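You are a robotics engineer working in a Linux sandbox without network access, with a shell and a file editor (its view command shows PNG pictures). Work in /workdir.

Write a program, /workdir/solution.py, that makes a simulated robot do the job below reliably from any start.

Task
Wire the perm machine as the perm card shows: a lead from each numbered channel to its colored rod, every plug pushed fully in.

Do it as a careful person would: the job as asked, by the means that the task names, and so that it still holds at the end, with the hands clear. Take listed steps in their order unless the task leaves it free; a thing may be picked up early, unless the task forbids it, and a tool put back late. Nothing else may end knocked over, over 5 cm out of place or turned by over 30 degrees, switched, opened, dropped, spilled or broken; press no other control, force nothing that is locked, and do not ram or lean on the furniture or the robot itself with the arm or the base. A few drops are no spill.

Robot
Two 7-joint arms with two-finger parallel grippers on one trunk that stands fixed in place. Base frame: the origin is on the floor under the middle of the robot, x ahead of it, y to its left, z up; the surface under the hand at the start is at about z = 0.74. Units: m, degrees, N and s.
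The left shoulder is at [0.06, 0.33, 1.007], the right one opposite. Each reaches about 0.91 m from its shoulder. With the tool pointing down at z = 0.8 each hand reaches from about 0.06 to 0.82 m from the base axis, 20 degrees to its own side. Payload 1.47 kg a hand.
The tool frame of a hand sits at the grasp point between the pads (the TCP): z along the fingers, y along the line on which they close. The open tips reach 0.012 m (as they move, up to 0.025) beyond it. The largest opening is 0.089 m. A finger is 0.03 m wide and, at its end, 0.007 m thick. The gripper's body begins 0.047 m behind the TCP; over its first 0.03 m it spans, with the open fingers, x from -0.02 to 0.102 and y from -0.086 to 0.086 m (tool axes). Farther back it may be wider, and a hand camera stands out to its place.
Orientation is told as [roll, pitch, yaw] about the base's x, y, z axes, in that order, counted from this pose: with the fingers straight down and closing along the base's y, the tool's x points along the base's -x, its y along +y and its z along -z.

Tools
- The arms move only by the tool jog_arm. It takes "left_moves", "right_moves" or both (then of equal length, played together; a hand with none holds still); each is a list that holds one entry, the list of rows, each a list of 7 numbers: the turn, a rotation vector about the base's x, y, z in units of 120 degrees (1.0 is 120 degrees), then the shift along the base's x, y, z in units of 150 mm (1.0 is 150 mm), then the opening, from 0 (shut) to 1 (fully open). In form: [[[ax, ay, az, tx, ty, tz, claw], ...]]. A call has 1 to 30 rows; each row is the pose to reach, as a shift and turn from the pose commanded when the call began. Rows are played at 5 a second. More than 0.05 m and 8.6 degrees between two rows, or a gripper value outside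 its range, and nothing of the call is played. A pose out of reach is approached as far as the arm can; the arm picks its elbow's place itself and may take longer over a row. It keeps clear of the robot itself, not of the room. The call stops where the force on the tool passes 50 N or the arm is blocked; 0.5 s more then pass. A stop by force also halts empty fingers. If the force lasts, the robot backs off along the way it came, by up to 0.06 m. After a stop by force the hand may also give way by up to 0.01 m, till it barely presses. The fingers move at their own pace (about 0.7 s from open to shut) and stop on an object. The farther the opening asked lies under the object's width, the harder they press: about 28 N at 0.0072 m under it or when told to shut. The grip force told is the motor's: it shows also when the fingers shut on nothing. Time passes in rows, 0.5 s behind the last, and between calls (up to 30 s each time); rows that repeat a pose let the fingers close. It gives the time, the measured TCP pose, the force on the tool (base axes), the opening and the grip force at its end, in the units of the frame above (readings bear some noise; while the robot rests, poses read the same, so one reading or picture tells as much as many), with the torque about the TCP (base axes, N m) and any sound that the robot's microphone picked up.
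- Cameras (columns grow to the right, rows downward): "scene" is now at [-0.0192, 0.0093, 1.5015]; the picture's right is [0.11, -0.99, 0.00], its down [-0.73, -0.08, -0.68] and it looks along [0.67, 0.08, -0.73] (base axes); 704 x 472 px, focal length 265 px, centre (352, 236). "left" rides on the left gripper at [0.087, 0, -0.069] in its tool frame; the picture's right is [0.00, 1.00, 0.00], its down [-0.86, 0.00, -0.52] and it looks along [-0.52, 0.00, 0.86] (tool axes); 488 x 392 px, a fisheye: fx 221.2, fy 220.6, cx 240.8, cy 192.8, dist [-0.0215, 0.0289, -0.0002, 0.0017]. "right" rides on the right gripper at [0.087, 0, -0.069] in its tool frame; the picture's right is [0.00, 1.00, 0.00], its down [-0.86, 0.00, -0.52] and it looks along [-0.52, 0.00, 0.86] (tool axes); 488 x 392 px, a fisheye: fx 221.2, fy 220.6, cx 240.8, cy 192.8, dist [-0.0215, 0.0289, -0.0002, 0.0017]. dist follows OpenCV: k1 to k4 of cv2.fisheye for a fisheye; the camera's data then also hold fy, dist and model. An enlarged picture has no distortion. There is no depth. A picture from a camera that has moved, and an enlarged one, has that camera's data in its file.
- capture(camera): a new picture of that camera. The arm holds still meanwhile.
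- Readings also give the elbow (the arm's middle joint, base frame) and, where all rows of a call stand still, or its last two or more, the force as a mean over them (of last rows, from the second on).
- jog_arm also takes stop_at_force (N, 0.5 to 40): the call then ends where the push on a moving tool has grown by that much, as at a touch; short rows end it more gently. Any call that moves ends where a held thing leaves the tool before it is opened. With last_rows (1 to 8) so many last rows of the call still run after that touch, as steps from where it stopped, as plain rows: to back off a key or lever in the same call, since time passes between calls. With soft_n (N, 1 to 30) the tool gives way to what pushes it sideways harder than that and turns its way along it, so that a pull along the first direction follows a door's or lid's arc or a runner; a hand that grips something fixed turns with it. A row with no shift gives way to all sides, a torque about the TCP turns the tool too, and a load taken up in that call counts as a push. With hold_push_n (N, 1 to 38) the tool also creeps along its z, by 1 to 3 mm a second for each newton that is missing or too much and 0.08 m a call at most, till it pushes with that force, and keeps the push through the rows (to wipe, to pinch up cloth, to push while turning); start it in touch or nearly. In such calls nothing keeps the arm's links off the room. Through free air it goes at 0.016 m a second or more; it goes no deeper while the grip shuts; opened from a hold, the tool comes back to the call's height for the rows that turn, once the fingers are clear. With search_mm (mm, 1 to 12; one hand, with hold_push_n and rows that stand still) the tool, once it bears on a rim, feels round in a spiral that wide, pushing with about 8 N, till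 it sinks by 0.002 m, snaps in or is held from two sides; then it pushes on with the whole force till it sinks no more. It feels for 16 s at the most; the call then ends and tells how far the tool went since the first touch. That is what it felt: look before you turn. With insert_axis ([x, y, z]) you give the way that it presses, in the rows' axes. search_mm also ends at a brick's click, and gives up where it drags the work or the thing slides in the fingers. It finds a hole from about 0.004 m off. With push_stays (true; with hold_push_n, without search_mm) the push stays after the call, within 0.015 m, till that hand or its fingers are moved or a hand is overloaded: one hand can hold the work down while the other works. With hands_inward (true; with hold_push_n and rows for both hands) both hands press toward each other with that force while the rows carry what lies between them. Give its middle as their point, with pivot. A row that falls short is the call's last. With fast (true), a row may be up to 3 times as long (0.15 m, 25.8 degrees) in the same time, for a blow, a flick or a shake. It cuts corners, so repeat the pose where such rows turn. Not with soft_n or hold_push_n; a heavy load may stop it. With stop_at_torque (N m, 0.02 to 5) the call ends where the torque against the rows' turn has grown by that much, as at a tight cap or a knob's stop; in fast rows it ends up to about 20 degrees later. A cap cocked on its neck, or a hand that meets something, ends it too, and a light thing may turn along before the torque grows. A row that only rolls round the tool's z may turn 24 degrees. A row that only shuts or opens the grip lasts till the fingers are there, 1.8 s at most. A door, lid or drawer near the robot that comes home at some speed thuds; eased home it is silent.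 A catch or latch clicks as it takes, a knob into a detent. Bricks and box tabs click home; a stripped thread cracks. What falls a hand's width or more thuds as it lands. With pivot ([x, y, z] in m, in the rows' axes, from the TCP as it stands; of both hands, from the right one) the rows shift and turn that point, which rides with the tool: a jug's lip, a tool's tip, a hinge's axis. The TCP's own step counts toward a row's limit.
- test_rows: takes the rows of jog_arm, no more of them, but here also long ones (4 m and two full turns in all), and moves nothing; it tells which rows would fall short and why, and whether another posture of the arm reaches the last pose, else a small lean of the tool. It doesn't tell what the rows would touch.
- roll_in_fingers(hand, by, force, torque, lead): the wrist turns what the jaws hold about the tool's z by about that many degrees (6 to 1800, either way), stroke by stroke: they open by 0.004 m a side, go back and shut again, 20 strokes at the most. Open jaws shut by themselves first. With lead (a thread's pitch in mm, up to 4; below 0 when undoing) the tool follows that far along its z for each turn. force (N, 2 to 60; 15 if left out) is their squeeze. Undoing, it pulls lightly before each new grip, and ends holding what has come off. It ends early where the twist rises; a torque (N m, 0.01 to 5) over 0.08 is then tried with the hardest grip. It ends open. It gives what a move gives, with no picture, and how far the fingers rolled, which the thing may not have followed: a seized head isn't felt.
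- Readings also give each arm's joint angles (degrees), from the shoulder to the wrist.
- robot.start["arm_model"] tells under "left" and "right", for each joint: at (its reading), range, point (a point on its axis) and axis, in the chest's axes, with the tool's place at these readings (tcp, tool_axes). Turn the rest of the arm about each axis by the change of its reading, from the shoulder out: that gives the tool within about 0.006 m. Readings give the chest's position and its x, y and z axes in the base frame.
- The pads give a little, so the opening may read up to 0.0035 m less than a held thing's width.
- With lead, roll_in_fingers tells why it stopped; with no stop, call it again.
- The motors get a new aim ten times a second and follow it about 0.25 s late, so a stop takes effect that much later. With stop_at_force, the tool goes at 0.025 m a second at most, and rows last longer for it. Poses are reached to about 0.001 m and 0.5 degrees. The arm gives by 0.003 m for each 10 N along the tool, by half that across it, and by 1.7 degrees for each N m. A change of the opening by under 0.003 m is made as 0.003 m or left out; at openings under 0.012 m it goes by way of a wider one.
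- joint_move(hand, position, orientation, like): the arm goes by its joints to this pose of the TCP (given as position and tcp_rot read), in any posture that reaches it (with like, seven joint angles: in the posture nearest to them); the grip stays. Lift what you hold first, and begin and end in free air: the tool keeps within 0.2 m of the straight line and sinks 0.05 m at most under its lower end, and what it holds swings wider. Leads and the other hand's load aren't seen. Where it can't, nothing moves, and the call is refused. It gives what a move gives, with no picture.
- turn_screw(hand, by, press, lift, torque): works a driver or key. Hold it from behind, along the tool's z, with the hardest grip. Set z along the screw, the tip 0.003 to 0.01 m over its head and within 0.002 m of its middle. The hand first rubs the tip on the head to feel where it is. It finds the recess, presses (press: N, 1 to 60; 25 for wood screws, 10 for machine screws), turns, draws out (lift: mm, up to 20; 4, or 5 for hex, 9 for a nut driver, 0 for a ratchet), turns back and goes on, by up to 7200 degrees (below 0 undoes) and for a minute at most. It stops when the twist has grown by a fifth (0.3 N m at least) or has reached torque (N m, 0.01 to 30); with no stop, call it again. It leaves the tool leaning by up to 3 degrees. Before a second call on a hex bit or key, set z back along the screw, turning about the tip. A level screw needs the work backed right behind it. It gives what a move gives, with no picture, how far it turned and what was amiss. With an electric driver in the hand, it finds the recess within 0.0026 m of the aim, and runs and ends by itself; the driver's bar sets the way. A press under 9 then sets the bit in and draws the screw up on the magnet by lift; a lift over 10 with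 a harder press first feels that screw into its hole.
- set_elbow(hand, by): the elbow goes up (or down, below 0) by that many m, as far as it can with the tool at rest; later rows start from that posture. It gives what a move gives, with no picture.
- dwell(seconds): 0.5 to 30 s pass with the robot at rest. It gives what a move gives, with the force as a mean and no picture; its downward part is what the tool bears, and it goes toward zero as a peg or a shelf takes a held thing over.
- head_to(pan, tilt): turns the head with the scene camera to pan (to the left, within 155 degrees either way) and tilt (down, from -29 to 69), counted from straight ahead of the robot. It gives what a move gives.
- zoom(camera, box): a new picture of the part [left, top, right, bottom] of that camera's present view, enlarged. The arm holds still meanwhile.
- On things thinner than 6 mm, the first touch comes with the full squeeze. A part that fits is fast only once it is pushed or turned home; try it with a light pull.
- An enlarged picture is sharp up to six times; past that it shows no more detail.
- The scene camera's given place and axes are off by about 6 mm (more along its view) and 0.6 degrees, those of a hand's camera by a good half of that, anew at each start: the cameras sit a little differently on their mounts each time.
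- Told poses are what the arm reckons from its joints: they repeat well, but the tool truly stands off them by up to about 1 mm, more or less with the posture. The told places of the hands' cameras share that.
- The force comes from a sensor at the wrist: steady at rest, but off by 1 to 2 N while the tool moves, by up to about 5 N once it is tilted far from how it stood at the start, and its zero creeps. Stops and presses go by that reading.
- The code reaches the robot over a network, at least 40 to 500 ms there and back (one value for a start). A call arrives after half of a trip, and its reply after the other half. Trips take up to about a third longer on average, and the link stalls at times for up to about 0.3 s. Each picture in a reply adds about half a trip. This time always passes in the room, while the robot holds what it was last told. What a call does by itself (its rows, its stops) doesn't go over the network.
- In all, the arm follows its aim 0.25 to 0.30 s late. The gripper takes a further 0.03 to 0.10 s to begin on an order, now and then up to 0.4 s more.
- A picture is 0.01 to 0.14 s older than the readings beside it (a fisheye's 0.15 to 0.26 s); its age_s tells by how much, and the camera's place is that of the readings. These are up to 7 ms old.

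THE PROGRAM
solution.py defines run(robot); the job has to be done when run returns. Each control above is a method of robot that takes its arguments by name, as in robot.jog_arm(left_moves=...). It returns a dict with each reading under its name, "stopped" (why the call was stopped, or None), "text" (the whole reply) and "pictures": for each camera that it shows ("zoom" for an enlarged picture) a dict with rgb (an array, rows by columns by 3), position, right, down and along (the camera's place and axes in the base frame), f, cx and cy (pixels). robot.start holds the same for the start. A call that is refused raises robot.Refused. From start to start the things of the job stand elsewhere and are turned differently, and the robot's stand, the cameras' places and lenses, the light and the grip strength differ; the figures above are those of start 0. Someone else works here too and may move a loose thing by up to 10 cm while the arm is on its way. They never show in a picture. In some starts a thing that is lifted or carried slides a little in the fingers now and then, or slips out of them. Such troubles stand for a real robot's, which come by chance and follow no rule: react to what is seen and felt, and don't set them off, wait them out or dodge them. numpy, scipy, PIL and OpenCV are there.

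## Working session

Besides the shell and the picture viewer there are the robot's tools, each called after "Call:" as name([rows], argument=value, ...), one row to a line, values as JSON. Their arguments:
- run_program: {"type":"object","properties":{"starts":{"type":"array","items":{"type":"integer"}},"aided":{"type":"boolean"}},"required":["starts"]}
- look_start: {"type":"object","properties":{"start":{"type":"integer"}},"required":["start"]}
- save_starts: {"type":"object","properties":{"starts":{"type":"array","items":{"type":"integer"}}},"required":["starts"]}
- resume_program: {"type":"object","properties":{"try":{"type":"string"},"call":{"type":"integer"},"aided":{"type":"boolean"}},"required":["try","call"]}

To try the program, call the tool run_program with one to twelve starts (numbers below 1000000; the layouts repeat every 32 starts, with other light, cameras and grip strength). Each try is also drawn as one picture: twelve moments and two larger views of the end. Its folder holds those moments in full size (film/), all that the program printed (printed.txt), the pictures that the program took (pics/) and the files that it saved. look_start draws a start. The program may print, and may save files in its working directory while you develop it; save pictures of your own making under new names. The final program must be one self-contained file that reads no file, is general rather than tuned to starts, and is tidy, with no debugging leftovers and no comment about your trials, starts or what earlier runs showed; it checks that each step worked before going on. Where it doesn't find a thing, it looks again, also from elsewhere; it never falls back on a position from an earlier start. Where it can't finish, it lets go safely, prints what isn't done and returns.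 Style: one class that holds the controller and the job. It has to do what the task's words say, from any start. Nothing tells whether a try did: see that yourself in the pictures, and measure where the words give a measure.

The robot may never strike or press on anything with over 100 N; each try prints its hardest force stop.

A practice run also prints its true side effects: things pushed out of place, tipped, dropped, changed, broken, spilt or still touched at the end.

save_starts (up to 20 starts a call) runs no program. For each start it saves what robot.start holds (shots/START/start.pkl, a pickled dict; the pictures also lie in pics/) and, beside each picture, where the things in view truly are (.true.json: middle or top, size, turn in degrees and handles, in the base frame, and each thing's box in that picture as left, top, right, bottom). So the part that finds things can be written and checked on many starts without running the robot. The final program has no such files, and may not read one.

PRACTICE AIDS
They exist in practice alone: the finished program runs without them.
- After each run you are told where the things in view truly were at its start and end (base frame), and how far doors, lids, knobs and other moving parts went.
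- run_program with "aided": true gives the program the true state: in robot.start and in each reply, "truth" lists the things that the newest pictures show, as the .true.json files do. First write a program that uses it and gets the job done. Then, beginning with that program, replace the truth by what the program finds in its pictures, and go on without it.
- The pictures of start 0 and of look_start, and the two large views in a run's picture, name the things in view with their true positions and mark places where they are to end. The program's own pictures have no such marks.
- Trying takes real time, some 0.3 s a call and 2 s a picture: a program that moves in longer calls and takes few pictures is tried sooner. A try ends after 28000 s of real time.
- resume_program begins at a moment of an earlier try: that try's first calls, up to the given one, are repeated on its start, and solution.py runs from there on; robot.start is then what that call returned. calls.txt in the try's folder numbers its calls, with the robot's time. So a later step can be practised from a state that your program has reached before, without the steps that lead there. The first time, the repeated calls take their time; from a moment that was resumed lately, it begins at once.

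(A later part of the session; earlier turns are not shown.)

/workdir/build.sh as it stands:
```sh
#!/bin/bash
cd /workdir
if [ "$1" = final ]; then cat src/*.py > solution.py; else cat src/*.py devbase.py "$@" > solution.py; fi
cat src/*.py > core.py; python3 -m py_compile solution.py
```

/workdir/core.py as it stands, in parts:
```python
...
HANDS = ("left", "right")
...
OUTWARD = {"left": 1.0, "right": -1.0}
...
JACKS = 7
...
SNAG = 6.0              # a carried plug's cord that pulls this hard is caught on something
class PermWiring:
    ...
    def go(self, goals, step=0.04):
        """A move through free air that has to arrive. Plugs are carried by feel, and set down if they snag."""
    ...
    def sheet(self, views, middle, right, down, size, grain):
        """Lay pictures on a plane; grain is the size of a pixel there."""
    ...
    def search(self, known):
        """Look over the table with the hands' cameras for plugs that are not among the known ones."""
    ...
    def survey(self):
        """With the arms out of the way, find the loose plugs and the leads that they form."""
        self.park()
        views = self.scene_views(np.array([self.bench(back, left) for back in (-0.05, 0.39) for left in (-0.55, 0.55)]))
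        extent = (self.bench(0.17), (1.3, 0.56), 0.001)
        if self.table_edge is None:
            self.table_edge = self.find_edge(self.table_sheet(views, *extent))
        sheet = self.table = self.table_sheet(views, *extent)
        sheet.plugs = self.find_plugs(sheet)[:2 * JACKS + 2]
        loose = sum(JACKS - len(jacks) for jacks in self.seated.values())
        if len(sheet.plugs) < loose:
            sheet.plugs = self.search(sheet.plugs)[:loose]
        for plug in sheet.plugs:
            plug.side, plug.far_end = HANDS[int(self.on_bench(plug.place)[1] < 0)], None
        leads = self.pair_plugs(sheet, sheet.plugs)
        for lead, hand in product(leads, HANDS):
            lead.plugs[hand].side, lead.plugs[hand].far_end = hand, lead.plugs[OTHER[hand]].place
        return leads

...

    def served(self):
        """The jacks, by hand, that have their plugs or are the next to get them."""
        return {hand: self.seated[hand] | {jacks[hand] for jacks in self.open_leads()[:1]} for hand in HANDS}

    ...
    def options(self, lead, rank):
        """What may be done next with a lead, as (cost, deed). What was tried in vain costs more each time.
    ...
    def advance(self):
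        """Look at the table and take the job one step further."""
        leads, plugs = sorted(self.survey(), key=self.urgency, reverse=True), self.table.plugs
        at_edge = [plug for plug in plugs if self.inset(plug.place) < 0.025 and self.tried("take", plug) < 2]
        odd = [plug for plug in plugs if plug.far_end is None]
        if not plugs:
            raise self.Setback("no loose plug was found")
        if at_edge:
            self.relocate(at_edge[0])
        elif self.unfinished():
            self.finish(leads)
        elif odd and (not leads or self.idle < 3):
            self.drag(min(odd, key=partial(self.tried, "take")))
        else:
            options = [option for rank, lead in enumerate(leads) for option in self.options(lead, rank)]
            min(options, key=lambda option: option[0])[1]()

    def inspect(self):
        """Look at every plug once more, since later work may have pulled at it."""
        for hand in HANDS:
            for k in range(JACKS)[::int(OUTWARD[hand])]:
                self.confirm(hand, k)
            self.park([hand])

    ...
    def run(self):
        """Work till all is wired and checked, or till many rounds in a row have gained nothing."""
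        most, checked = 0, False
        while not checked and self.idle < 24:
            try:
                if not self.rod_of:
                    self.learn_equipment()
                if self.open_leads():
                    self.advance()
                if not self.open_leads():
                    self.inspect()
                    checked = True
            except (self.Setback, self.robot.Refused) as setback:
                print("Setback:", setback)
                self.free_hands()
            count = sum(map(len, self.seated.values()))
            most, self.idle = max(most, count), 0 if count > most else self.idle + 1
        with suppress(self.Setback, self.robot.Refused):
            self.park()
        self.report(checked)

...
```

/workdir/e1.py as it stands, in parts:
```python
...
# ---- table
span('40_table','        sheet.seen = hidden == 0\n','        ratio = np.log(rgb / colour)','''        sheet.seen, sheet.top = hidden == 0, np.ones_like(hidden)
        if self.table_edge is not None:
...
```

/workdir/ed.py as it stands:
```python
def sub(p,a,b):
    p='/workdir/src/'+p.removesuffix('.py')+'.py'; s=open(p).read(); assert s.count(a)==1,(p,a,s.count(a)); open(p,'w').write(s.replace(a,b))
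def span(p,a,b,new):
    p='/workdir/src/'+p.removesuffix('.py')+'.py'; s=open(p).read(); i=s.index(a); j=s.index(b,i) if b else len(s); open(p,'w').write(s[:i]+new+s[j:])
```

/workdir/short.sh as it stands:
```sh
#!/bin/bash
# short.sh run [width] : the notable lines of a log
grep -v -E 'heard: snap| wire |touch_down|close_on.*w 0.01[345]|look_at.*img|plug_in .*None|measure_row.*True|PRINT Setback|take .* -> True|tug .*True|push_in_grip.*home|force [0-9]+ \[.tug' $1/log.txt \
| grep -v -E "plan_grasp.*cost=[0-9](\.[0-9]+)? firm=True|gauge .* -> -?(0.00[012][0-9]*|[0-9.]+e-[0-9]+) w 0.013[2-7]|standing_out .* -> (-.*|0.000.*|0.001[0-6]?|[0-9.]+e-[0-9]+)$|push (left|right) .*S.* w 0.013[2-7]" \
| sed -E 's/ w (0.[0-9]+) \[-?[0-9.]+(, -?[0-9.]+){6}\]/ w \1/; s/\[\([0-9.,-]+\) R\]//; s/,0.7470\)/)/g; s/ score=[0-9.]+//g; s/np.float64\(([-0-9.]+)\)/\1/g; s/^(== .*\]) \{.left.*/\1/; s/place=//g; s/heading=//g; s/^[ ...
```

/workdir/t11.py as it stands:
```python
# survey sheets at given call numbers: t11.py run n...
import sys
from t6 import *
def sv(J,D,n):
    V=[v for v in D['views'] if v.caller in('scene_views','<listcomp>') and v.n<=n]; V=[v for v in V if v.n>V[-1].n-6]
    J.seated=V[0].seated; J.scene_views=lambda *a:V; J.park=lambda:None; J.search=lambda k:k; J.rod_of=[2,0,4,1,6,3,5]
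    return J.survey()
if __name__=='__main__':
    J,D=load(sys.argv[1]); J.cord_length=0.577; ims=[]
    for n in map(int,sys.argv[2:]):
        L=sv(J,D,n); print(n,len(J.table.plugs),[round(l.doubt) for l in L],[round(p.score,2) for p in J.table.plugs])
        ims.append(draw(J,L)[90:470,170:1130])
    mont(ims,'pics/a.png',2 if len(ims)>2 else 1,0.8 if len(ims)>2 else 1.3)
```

Call:
resume_program(try="029_start7", call=201)

```text
start 7: the program ran to its end; ended at 291 s after 27 calls; force stops 0; side effects: none; picture: runs/035_start7/film.png
truly, at the start (base frame, m): perm lead middle [0.298, 0.138, 0.742]; perm lead plug middle [0.308, 0.449, 0.747], turned 20.0 degrees; perm lead plug middle [0.288, -0.172, 0.747], turned 17.0 degrees; perm lead middle [0.34, 0.102, 0.742]; perm lead plug middle [0.34, 0.413, 0.747], turned 161.0 degrees; perm lead plug middle [0.34, -0.209, 0.747], turned 18.0 degrees; perm lead middle [0.364, 0.026, 0.742]; perm lead plug middle [0.376, 0.337, 0.747], turned 159.0 degrees; perm lead plug middle [0.353, -0.284, 0.747], turned 17.0 degrees; perm lead middle [0.492, 0.175, 0.742]; perm lead plug middle [0.474, 0.485, 0.747], turned 164.0 degrees; perm lead plug middle [0.51, -0.135, 0.747], turned 97.0 degrees; perm lead middle [0.43, 0.026, 0.742]; perm lead plug middle [0.422, 0.335, 0.747], turned 32.0 degrees; perm lead plug middle [0.444, -0.283, 0.747], turned 161.0 degrees; perm lead middle [0.431, 0.145, 0.744]
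truly, at the end (base frame, m): perm lead middle [0.298, 0.138, 0.742]; perm lead plug middle [0.308, 0.449, 0.747], turned 20.0 degrees; perm lead plug middle [0.288, -0.172, 0.747], turned 17.0 degrees; perm lead middle [0.334, 0.102, 0.742]; perm lead plug middle [0.34, 0.413, 0.747], turned 166.0 degrees; perm lead plug middle [0.34, -0.209, 0.747], turned 14.0 degrees; perm lead middle [0.35, 0.027, 0.742]; perm lead plug middle [0.376, 0.336, 0.747], turned 162.0 degrees; perm lead plug middle [0.353, -0.283, 0.747], turned 12.0 degrees; perm lead middle [0.469, 0.027, 0.756]; perm lead plug middle [0.546, 0.175, 0.78], turned 89.0 degrees; perm lead plug middle [0.546, -0.105, 0.78], turned 94.0 degrees; perm lead middle [0.428, 0.026, 0.742]; perm lead plug middle [0.422, 0.336, 0.747], turned 153.0 degrees; perm lead plug middle [0.444, -0.283, 0.747], turned 168.0 degrees; perm lead middle [0.441, 0.086, 0.754]
```

```bash
cd /workdir && for d in runs/03[45]_*; do echo "## $d"; ./short.sh $d 150 | grep -v END; done; python3 t11.py runs/035_start7 400
```

```text
## runs/034_start4
case 029_start4 51 53.6
== 58 t53.6 survey 14 0.578 [16, 6, 8, 6, 9, 6, 7]
66 close_on  -> -0.0002 w 0.0281 [-0.6 -0.1  2.5]
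69 slide_out [{(0.6371,-0.1621) -85.06}] -> None
== 78 t88.5 survey 14 0.578 [5, 5, 8, 6, 9, 6, 7]
85 close_on  -> 0.000477 w 0.0281 [ 1.1 -1.6  3. ]
88 slide_out [{(0.6254,0.3792) 89.71}] -> None
== 97 t124.3 survey 14 0.578 [5, 7, 6, 6, 9, 6, 7]
## runs/035_start7
case 029_start7 201 252.0
== 208 t252.0 survey 10 0.576 [107, 6, 7, 7, 7]
216 close_on  -> -0.0004954 w 0.0276 [-0.7  0.4  2.9]
219 slide_out [{(0.5209,0.3522) 97.86}] -> None
== 228 t288.0 survey 10 0.576 [10, 6, 7, 7, 7]
400 10 [11, 8, 9, 8, 9] [np.float32(0.9), np.float32(0.88), np.float32(0.86), np.float32(0.85), np.float32(0.86), np.float32(0.83), np.float32(0.81), np.float32(0.86), np.float32(0.82), np.float32(0.77)]
```

Call:
resume_program(try="029_start4", call=343)

```text
start 4: the program ran to its end; ended at 1042 s after 344 calls; force stops 0; side effects: none; picture: runs/036_start4/film.png
truly, at the start (base frame, m): perm lead middle [0.39, 0.119, 0.742]; perm lead plug middle [0.406, 0.427, 0.747], turned 159.0 degrees; perm lead plug middle [0.356, -0.186, 0.747], turned 161.0 degrees; perm lead middle [0.44, 0.102, 0.742]; perm lead plug middle [0.44, 0.413, 0.747], turned 161.0 degrees; perm lead plug middle [0.44, -0.209, 0.747], turned 18.0 degrees; perm lead middle [0.352, 0.203, 0.743]; perm lead plug middle [0.38, 0.51, 0.747], turned 151.0 degrees; perm lead plug middle [0.391, -0.101, 0.747], turned -83.0 degrees; perm lead middle [0.618, 0.148, 0.742]; perm lead plug middle [0.598, 0.458, 0.747], turned 164.0 degrees; perm lead plug middle [0.638, -0.162, 0.747], turned 106.0 degrees; perm lead middle [0.639, 0.068, 0.742]; perm lead plug middle [0.624, 0.378, 0.747], turned 41.0 degrees; perm lead plug middle [0.653, -0.242, 0.747], turned 163.0 degrees; perm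 lead middle [0.533, 0.14, 0.742]
truly, at the end (base frame, m): perm lead middle [0.527, 0.002, 0.763]; perm lead plug middle [0.646, 0.215, 0.78], turned 86.0 degrees; perm lead plug middle [0.646, -0.225, 0.78], turned 152.0 degrees; perm lead middle [0.501, 0.177, 0.756]; perm lead plug middle [0.646, 0.335, 0.78], turned 54.0 degrees; perm lead plug middle [0.646, 0.015, 0.78], turned 106.0 degrees; perm lead middle [0.416, 0.191, 0.746]; perm lead plug middle [0.377, 0.496, 0.747], turned 12.0 degrees; perm lead plug middle [0.433, -0.103, 0.748], turned 177.0 degrees; perm lead middle [0.506, 0.038, 0.754]; perm lead plug middle [0.646, 0.175, 0.78], turned -5.0 degrees; perm lead plug middle [0.646, -0.105, 0.78], turned 140.0 degrees; perm lead middle [0.516, -0.03, 0.752]; perm lead plug middle [0.645, -0.185, 0.781], turned -176.0 degrees; perm lead plug middle [0.646, 0.135, 0.78], turned 105.0 degrees; perm lead middle [0.503, 0.133, 0.754]
```

Call:
resume_program(try="029_start6", call=557)

```text
start 6: the program ran to its end; ended at 872 s after 168 calls; force stops 0; side effects: none; picture: runs/037_start6/film.png
truly, at the start (base frame, m): perm lead middle [0.496, -0.092, 0.744]; perm lead plug middle [0.538, 0.21, 0.747], turned 154.0 degrees; perm lead plug middle [0.484, -0.399, 0.747], turned 12.0 degrees; perm lead middle [0.459, 0.046, 0.742]; perm lead plug middle [0.436, 0.355, 0.747], turned 165.0 degrees; perm lead plug middle [0.462, -0.264, 0.747], turned 11.0 degrees; perm lead middle [0.544, -0.018, 0.742]; perm lead plug middle [0.504, 0.276, 0.747], turned 135.0 degrees; perm lead plug middle [0.527, -0.308, 0.747], turned -14.0 degrees; perm lead middle [0.647, 0.191, 0.743]; perm lead plug middle [0.583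, 0.493, 0.747], turned 173.0 degrees; perm lead plug middle [0.668, -0.115, 0.747], turned 8.0 degrees; perm lead middle [0.694, -0.073, 0.742]; perm lead plug middle [0.681, 0.236, 0.747], turned -116.0 degrees; perm lead plug middle [0.693, -0.383, 0.747], turned 164.0 degrees; perm lead middle [0.684, 0.103, 0.744]
truly, at the end (base frame, m): perm lead middle [0.582, -0.059, 0.756]; perm lead plug middle [0.696, 0.165, 0.78], turned 84.0 degrees; perm lead plug middle [0.696, -0.275, 0.78], turned 104.0 degrees; perm lead middle [0.446, 0.079, 0.742]; perm lead plug middle [0.488, 0.364, 0.747], turned 135.0 degrees; perm lead plug middle [0.458, -0.221, 0.747], turned 13.0 degrees; perm lead middle [0.541, 0.055, 0.753]; perm lead plug middle [0.696, 0.285, 0.78], turned -71.0 degrees; perm lead plug middle [0.433, -0.225, 0.747], turned -5.0 degrees; perm lead middle [0.535, -0.022, 0.75]; perm lead plug middle [0.695, 0.086, 0.78], turned 157.0 degrees; perm lead plug middle [0.52, -0.256, 0.747], turned -147.0 degrees; perm lead middle [0.568, 0.001, 0.759]; perm lead plug middle [0.696, 0.125, 0.78], turned 80.0 degrees; perm lead plug middle [0.696, -0.155, 0.78], turned 149.0 degrees; perm lead middle [0.594, 0.007, 0.757]
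```

Call:
resume_program(try="029_start4", call=1317)

```text
start 4: the program ran to its end; ended at 2214 s after 112 calls; force stops 0; side effects: none; picture: runs/038_start4/film.png
truly, at the start (base frame, m): perm lead middle [0.39, 0.119, 0.742]; perm lead plug middle [0.406, 0.427, 0.747], turned 159.0 degrees; perm lead plug middle [0.356, -0.186, 0.747], turned 161.0 degrees; perm lead middle [0.44, 0.102, 0.742]; perm lead plug middle [0.44, 0.413, 0.747], turned 161.0 degrees; perm lead plug middle [0.44, -0.209, 0.747], turned 18.0 degrees; perm lead middle [0.352, 0.203, 0.743]; perm lead plug middle [0.38, 0.51, 0.747], turned 151.0 degrees; perm lead plug middle [0.391, -0.101, 0.747], turned -83.0 degrees; perm lead middle [0.618, 0.148, 0.742]; perm lead plug middle [0.598, 0.458, 0.747], turned 164.0 degrees; perm lead plug middle [0.638, -0.162, 0.747], turned 106.0 degrees; perm lead middle [0.639, 0.068, 0.742]; perm lead plug middle [0.624, 0.378, 0.747], turned 41.0 degrees; perm lead plug middle [0.653, -0.242, 0.747], turned 163.0 degrees; perm lead middle [0.533, 0.14, 0.742]
truly, at the end (base frame, m): perm lead middle [0.398, -0.237, 0.748]; perm lead plug middle [0.407, -0.334, 0.748], turned 71.0 degrees; perm lead plug middle [0.646, -0.225, 0.78], turned 121.0 degrees; perm lead middle [0.504, 0.179, 0.753]; perm lead plug middle [0.646, 0.335, 0.78], turned 32.0 degrees; perm lead plug middle [0.645, 0.015, 0.779], turned 163.0 degrees; perm lead middle [0.505, -0.021, 0.754]; perm lead plug middle [0.646, 0.135, 0.78], turned 28.0 degrees; perm lead plug middle [0.646, -0.185, 0.78], turned -90.0 degrees; perm lead middle [0.526, 0.009, 0.754]; perm lead plug middle [0.646, 0.175, 0.78], turned -1.0 degrees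; perm lead plug middle [0.646, -0.105, 0.78], turned 120.0 degrees; perm lead middle [0.547, 0.161, 0.742]; perm lead plug middle [0.454, 0.455, 0.747], turned 19.0 degrees; perm lead plug middle [0.658, -0.129, 0.747], turned -174.0 degrees; perm lead middle [0.497, 0.114, 0.753]
```

```bash
cd /workdir && for d in runs/03[678]_*; do echo "## $d"; ./short.sh $d 150 | grep -v END; done
```

```text
## runs/036_start4
case 029_start4 343 457.4
376 search  -> [{(0.3544,-0.1861) -91.16} {(0.3904,-0.1007) -73.86} {(0.4391,-0.2048) -85.34} {(0.4394,0.4034) 72.37} {(0.3814,0.5117) 77.52} {(0.4074
== 376 t511.4 survey 8 0.578 [320, 8, 9, 8]
390 lay_down [left] -> (0.4058,-0.1749)
390 relocate [{(0.5043,0.4011) 122.7}] -> None
425 search  -> [{(0.3544,-0.1861) -91.11} {(0.4044,-0.1723) -88.44} {(0.4392,-0.2049) -85.32} {(0.3907,-0.1011) -73.5} {(0.4392,0.4033) 72.36} {(0.407
== 425 t626.6 survey 7 0.578 [11, 11, 9]
441 lay_down [right (0.4611,-0.3448,0.7400)] -> (0.4611,-0.3448)
441 drag [{(0.4044,-0.1723) -88.44}] -> None
== 450 t697.4 survey 8 0.578 [34, 11, 10, 12]
492 push_in_grip [left ] -> started
   push left -8.8/5 -8.1/10 -7.2/12 -7.1/17 -6.9/25 off [-0.2  0.1] w 0.0065
503 push_from_behind [left 6] -> None
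== 536 t827.2 survey 6 0.578 [13, 11, 9]
== 611 t933.5 survey 4 0.578 [11, 8]
== 687 t1039.8 survey 2 0.578 [23]
## runs/037_start6
case 029_start6 557 660.5
== 564 t660.5 survey 6 0.578 [320, 10, 8]
567 plan_grasp  -> {cost=40 firm=False opening=0.021}
570 close_on  SETBACK the fingers did not close on a plug
570 take [right {(0.5427,-0.2511) -80.57}] SETBACK the fingers did not close on a plug
570 relocate [{(0.5427,-0.2511) -80.57}] SETBACK the fingers did not close on a plug
PRINT the fingers did not close on a plug
== 581 t681.4 survey 6 0.578 [320, 11, 8]
584 plan_grasp  -> {cost=40 firm=False opening=0.021}
587 close_on  SETBACK the fingers did not close on a plug
587 take [right {(0.5428,-0.2509) -80.08}] SETBACK the fingers did not close on a plug
587 relocate [{(0.5428,-0.2509) -80.08}] SETBACK the fingers did not close on a plug
PRINT the fingers did not close on a plug
== 598 t701.4 survey 6 0.578 [320, 11, 8]
== 673 t790.4 survey 4 0.578 [81, 320]
705 tug [[left right]] -> False
710 lay_down [left] -> (0.4846,0.3554)
715 lay_down [right] -> (0.4333,-0.2245)
== 725 t871.3 survey 4 0.578 [320, 149]
## runs/038_start4
case 029_start4 1317 1952.9
== 1324 t1952.9 survey 2 0.578 [320]
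1359 tug [[left right]] -> False
1364 lay_down [left] -> (0.4547,0.4552)
1369 lay_down [right] -> (0.4258,-0.1749)
== 1379 t2064.7 survey 2 0.578 []
1388 gauge [right] -> 0.002 w 0.0156
1388 take [right {(0.4218,-0.1652) -74.26}] -> False w 0.0156
1395 lay_down [right (0.4611,-0.3448,0.7400)] -> (0.4611,-0.3448)
1395 drag [{(0.4218,-0.1652) -74.26}] -> None
   ** 1396 ['heard: thud']
== 1404 t2136.8 survey 2 0.578 []
1413 gauge [right] -> -0.0002 w 0.0156
1413 take [right {(0.3970,-0.3288) -8.89}] -> False w 0.0156
1420 lay_down [right (0.4611,-0.3448,0.7400)] -> (0.4611,-0.3448)
1420 drag [{(0.3970,-0.3288) -8.89}] -> None
   ** 1421 ['heard: thud']
== 1429 t2211.4 survey 2 0.578 []
```

```bash
cd /workdir && python3 - <<'E'
from ed import *
sub('40_table','''        loose = sum(JACKS - len(jacks) for jacks in self.seated.values())
        if len(sheet.plugs) < loose:
            sheet.plugs = self.search(sheet.plugs)[:loose]
''','''        if len(sheet.plugs) < self.loose():
            sheet.plugs = self.search(sheet.plugs)[:self.loose()]
''')
sub('70_job','''    def served(self):''','''    def loose(self):
        """How many plugs should be lying loose."""
        return sum(JACKS - len(jacks) for jacks in self.seated.values())

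    def served(self):''')
sub('70_job','''        if at_edge:
''','''        if len(plugs) > self.loose() and self.idle % 4 == 0:
            self.inspect()
        elif at_edge:
''')
sub('70_job','''        """Look at every plug once more, since later work may have pulled at it."""
        for hand in HANDS:
            for k in range(JACKS)[::int(OUTWARD[hand])]:
''','''        """Look at every seated plug once more, since later work may have pulled at it."""
        for hand in HANDS:
            for k in sorted(self.seated[hand], reverse=hand == "right"):
''')
sub('70_job','''        most, checked = 0, False''','''        fewest, checked = self.loose(), False''')
sub('70_job','''            count = sum(map(len, self.seated.values()))
            most, self.idle = max(most, count), 0 if count > most else self.idle + 1
''','''            fewest, self.idle = min(fewest, self.loose()), 0 if self.loose() < fewest else self.idle + 1
''')
E
./build.sh
```

```text
(no output)
```

Call:
run_program(starts=[8,9,10,11,13,15])

```text
start 8: the program ran to its end; ended at 818 s after 647 calls; force stops 0; side effects: none; picture: runs/039_start8/film.png
truly, at the start (base frame, m): perm lead middle [0.392, 0.026, 0.743]; perm lead plug middle [0.366, 0.33, 0.747], turned 163.0 degrees; perm lead plug middle [0.392, -0.274, 0.747], turned 0.0 degrees; perm lead middle [0.415, 0.084, 0.743]; perm lead plug middle [0.384, 0.393, 0.747], turned 23.0 degrees; perm lead plug middle [0.446, -0.224, 0.747], turned 24.0 degrees; perm lead middle [0.401, 0.086, 0.742]; perm lead plug middle [0.419, 0.394, 0.747], turned 161.0 degrees; perm lead plug middle [0.382, -0.222, 0.747], turned 21.0 degrees; perm lead middle [0.488, 0.078, 0.742]; perm lead plug middle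 [0.487, 0.389, 0.747], turned 161.0 degrees; perm lead plug middle [0.489, -0.233, 0.747], turned 94.0 degrees; perm lead middle [0.525, 0.01, 0.742]; perm lead plug middle [0.527, 0.32, 0.747], turned 44.0 degrees; perm lead plug middle [0.521, -0.301, 0.747], turned 160.0 degrees; perm lead middle [0.584, 0.131, 0.742]
truly, at the end (base frame, m): perm lead middle [0.533, 0.091, 0.762]; perm lead plug middle [0.646, 0.325, 0.78], turned -89.0 degrees; perm lead plug middle [0.646, -0.115, 0.78], turned 66.0 degrees; perm lead middle [0.504, 0.13, 0.754]; perm lead plug middle [0.646, 0.285, 0.78], turned -65.0 degrees; perm lead plug middle [0.646, -0.035, 0.78], turned 155.0 degrees; perm lead middle [0.533, -0.043, 0.76]; perm lead plug middle [0.646, 0.165, 0.78], turned 75.0 degrees; perm lead plug middle [0.646, -0.275, 0.78], turned 105.0 degrees; perm lead middle [0.537, -0.031, 0.757]; perm lead plug middle [0.646, 0.085, 0.78], turned 144.0 degrees; perm lead plug middle [0.646, -0.235, 0.78], turned 132.0 degrees; perm lead middle [0.539, 0.011, 0.756]; perm lead plug middle [0.646, 0.245, 0.78], turned 75.0 degrees; perm lead plug middle [0.646, -0.195, 0.78], turned 144.0 degrees; perm lead middle [0.553, 0.006, 0.756]

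start 9: the program ran to its end; ended at 1069 s after 773 calls; force stops 0; side effects: none; picture: runs/039_start9/film.png
truly, at the start (base frame, m): perm lead middle [0.44, -0.058, 0.745]; perm lead plug middle [0.372, 0.245, 0.747], turned 7.0 degrees; perm lead plug middle [0.499, -0.363, 0.747], turned -171.0 degrees; perm lead middle [0.401, 0.087, 0.742]; perm lead plug middle [0.439, 0.394, 0.747], turned 164.0 degrees; perm lead plug middle [0.358, -0.22, 0.747], turned 10.0 degrees; perm lead middle [0.481, 0.027, 0.743]; perm lead plug middle [0.48, 0.338, 0.747], turned 162.0 degrees; perm lead plug middle [0.466, -0.283, 0.747], turned -105.0 degrees; perm lead middle [0.506, 0.153, 0.744]; perm lead plug middle [0.528, 0.463, 0.747], turned 162.0 degrees; perm lead plug middle [0.495, -0.156, 0.747], turned 16.0 degrees; perm lead middle [0.543, 0.006, 0.742]; perm lead plug middle [0.538, 0.316, 0.747], turned 22.0 degrees; perm lead plug middle [0.547, -0.304, 0.747], turned 161.0 degrees; perm lead middle [0.52, 0.171, 0.743]
truly, at the end (base frame, m): perm lead middle [0.544, 0.13, 0.761]; perm lead plug middle [0.646, 0.335, 0.78], turned -90.0 degrees; perm lead plug middle [0.646, 0.015, 0.78], turned -90.0 degrees; perm lead middle [0.529, 0.156, 0.759]; perm lead plug middle [0.646, 0.375, 0.78], turned 58.0 degrees; perm lead plug middle [0.646, -0.065, 0.78], turned 171.0 degrees; perm lead middle [0.535, -0.005, 0.76]; perm lead plug middle [0.646, 0.215, 0.78], turned -89.0 degrees; perm lead plug middle [0.646, -0.225, 0.78], turned -127.0 degrees; perm lead middle [0.512, 0.009, 0.754]; perm lead plug middle [0.646, 0.135, 0.78], turned 50.0 degrees; perm lead plug middle [0.646, -0.185, 0.78], turned -150.0 degrees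; perm lead middle [0.534, 0.085, 0.753]; perm lead plug middle [0.646, 0.295, 0.78], turned 79.0 degrees; perm lead plug middle [0.646, -0.145, 0.78], turned -141.0 degrees; perm lead middle [0.522, 0.069, 0.754]

start 10: the program ran to its end; ended at 1266 s after 799 calls; force stops 0; side effects: none; picture: runs/039_start10/film.png
truly, at the start (base frame, m): perm lead middle [0.323, 0.012, 0.743]; perm lead plug middle [0.332, 0.322, 0.747], turned 2.0 degrees; perm lead plug middle [0.309, -0.298, 0.747], turned 165.0 degrees; perm lead middle [0.337, 0.095, 0.743]; perm lead plug middle [0.336, 0.405, 0.747], turned 20.0 degrees; perm lead plug middle [0.328, -0.215, 0.747], turned 158.0 degrees; perm lead middle [0.416, 0.086, 0.742]; perm lead plug middle [0.418, 0.397, 0.747], turned 161.0 degrees; perm lead plug middle [0.415, -0.225, 0.747], turned 19.0 degrees; perm lead middle [0.45, 0.052, 0.742]; perm lead plug middle [0.45, 0.363, 0.747], turned 161.0 degrees; perm lead plug middle [0.45, -0.259, 0.747], turned 118.0 degrees; perm lead middle [0.494, -0.05, 0.742]; perm lead plug middle [0.489, 0.259, 0.747], turned 137.0 degrees; perm lead plug middle [0.506, -0.357, 0.747], turned 154.0 degrees; perm lead middle [0.524, 0.155, 0.743]
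truly, at the end (base frame, m): perm lead middle [0.479, -0.05, 0.762]; perm lead plug middle [0.596, 0.164, 0.78], turned -89.0 degrees; perm lead plug middle [0.596, -0.275, 0.78], turned -124.0 degrees; perm lead middle [0.481, 0.096, 0.762]; perm lead plug middle [0.596, 0.325, 0.78], turned 83.0 degrees; perm lead plug middle [0.596, -0.115, 0.78], turned 114.0 degrees; perm lead middle [0.454, 0.127, 0.755]; perm lead plug middle [0.596, 0.285, 0.78], turned 24.0 degrees; perm lead plug middle [0.596, -0.035, 0.78], turned 100.0 degrees; perm lead middle [0.468, -0.043, 0.754]; perm lead plug middle [0.596, 0.085, 0.78], turned 81.0 degrees; perm lead plug middle [0.596, -0.235, 0.78], turned 175.0 degrees; perm lead middle [0.482, 0.025, 0.753]; perm lead plug middle [0.596, 0.245, 0.78], turned -36.0 degrees; perm lead plug middle [0.596, -0.195, 0.78], turned 92.0 degrees; perm lead middle [0.501, -0.034, 0.762]

start 11: the program ran to its end; ended at 1835 s after 1046 calls; force stops 0; side effects: none; picture: runs/039_start11/film.png
truly, at the start (base frame, m): perm lead middle [0.392, -0.136, 0.744]; perm lead plug middle [0.344, 0.165, 0.747], turned 28.0 degrees; perm lead plug middle [0.44, -0.435, 0.747], turned 154.0 degrees; perm lead middle [0.346, 0.053, 0.742]; perm lead plug middle [0.317, 0.363, 0.747], turned 166.0 degrees; perm lead plug middle [0.377, -0.256, 0.747], turned 24.0 degrees; perm lead middle [0.404, -0.031, 0.743]; perm lead plug middle [0.418, 0.278, 0.747], turned 163.0 degrees; perm lead plug middle [0.397, -0.34, 0.747], turned 22.0 degrees; perm lead middle [0.553, 0.071, 0.742]; perm lead plug middle [0.524, 0.381, 0.747], turned 164.0 degrees; perm lead plug middle [0.586, -0.238, 0.747], turned 103.0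 degrees; perm lead middle [0.518, -0.132, 0.743]; perm lead plug middle [0.48, 0.175, 0.747], turned 165.0 degrees; perm lead plug middle [0.556, -0.435, 0.747], turned 12.0 degrees; perm lead middle [0.553, 0.009, 0.744]
truly, at the end (base frame, m): perm lead middle [0.481, -0.03, 0.756]; perm lead plug middle [0.596, 0.194, 0.78], turned 67.0 degrees; perm lead plug middle [0.596, -0.245, 0.78], turned 143.0 degrees; perm lead middle [0.484, -0.095, 0.763]; perm lead plug middle [0.596, 0.115, 0.78], turned -80.0 degrees; perm lead plug middle [0.596, -0.325, 0.78], turned -114.0 degrees; perm lead middle [0.489, -0.065, 0.756]; perm lead plug middle [0.596, 0.035, 0.78], turned -66.0 degrees; perm lead plug middle [0.596, -0.285, 0.78], turned -100.0 degrees; perm lead middle [0.475, 0.027, 0.76]; perm lead plug middle [0.596, 0.235, 0.78], turned -66.0 degrees; perm lead plug middle [0.596, -0.085, 0.78], turned -91.0 degrees; perm lead middle [0.504, 0.013, 0.755]; perm lead plug middle [0.596, 0.155, 0.78], turned 46.0 degrees; perm lead plug middle [0.596, -0.125, 0.78], turned -92.0 degrees; perm lead middle [0.483, 0.039, 0.761]

start 13: the program ran to its end; ended at 914 s after 697 calls; force stops 0; side effects: none; picture: runs/039_start13/film.png
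truly, at the start (base frame, m): perm lead middle [0.304, 0.134, 0.742]; perm lead plug middle [0.318, 0.445, 0.747], turned 19.0 degrees; perm lead plug middle [0.29, -0.176, 0.747], turned 17.0 degrees; perm lead middle [0.371, 0.124, 0.742]; perm lead plug middle [0.415, 0.432, 0.747], turned 153.0 degrees; perm lead plug middle [0.328, -0.183, 0.747], turned 10.0 degrees; perm lead middle [0.399, 0.036, 0.742]; perm lead plug middle [0.421, 0.346, 0.747], turned 158.0 degrees; perm lead plug middle [0.379, -0.274, 0.747], turned 15.0 degrees; perm lead middle [0.446, 0.187, 0.742]; perm lead plug middle [0.434, 0.497, 0.747], turned 163.0 degrees; perm lead plug middle [0.458, -0.124, 0.747], turned 95.0 degrees; perm lead middle [0.586, -0.033, 0.743]; perm lead plug middle [0.573, 0.276, 0.747], turned 165.0 degrees; perm lead plug middle [0.598, -0.341, 0.747], turned 162.0 degrees; perm lead middle [0.557, 0.132, 0.743]
truly, at the end (base frame, m): perm lead middle [0.479, 0.158, 0.761]; perm lead plug middle [0.596, 0.375, 0.78], turned 78.0 degrees; perm lead plug middle [0.596, -0.065, 0.78], turned 153.0 degrees; perm lead middle [0.48, -0.003, 0.758]; perm lead plug middle [0.596, 0.215, 0.78], turned -106.0 degrees; perm lead plug middle [0.596, -0.225, 0.78], turned -124.0 degrees; perm lead middle [0.454, 0.171, 0.754]; perm lead plug middle [0.596, 0.335, 0.78], turned 64.0 degrees; perm lead plug middle [0.596, 0.015, 0.78], turned -158.0 degrees; perm lead middle [0.457, -0.018, 0.753]; perm lead plug middle [0.596, 0.135, 0.78], turned 65.0 degrees; perm lead plug middle [0.596, -0.185, 0.78], turned 93.0 degrees; perm lead middle [0.541, 0.002, 0.754]; perm lead plug middle [0.596, 0.175, 0.78], turned -33.0 degrees; perm lead plug middle [0.596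, -0.105, 0.78], turned 108.0 degrees; perm lead middle [0.466, 0.153, 0.754]

start 15: the program ran to its end; ended at 3171 s after 2006 calls; force stops 1, the hardest at 68 N; side effects: none; picture: runs/039_start15/film.png
truly, at the start (base frame, m): perm lead middle [0.368, 0.086, 0.742]; perm lead plug middle [0.39, 0.396, 0.747], turned 18.0 degrees; perm lead plug middle [0.347, -0.224, 0.747], turned 15.0 degrees; perm lead middle [0.444, 0.182, 0.742]; perm lead plug middle [0.456, 0.493, 0.747], turned 158.0 degrees; perm lead plug middle [0.433, -0.129, 0.747], turned 17.0 degrees; perm lead middle [0.473, -0.019, 0.742]; perm lead plug middle [0.453, 0.291, 0.747], turned 166.0 degrees; perm lead plug middle [0.495, -0.329, 0.747], turned 23.0 degrees; perm lead middle [0.498, 0.138, 0.742]; perm lead plug middle [0.501, 0.448, 0.747], turned 160.0 degrees; perm lead plug middle [0.495, -0.173, 0.747], turned 94.0 degrees; perm lead middle [0.615, 0.14, 0.743]; perm lead plug middle [0.632, 0.443, 0.747], turned -7.0 degrees; perm lead plug middle [0.628, -0.168, 0.747], turned 156.0 degrees; perm lead middle [0.622, 0.177, 0.743]
truly, at the end (base frame, m): perm lead middle [0.529, 0.156, 0.759]; perm lead plug middle [0.646, 0.375, 0.78], turned -158.0 degrees; perm lead plug middle [0.646, -0.065, 0.78], turned 82.0 degrees; perm lead middle [0.531, -0.004, 0.757]; perm lead plug middle [0.643, 0.215, 0.779], turned -25.0 degrees; perm lead plug middle [0.646, -0.225, 0.78], turned 147.0 degrees; perm lead middle [0.559, 0.041, 0.756]; perm lead plug middle [0.645, 0.295, 0.78], turned -14.0 degrees; perm lead plug middle [0.644, -0.145, 0.779], turned -175.0 degrees; perm lead middle [0.572, 0.155, 0.766]; perm lead plug middle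 [0.646, 0.335, 0.78], turned -89.0 degrees; perm lead plug middle [0.646, 0.015, 0.78], turned -119.0 degrees; perm lead middle [0.52, 0.085, 0.753]; perm lead plug middle [0.645, 0.175, 0.779], turned 27.0 degrees; perm lead plug middle [0.646, -0.105, 0.78], turned 134.0 degrees; perm lead middle [0.572, 0.024, 0.758]
```

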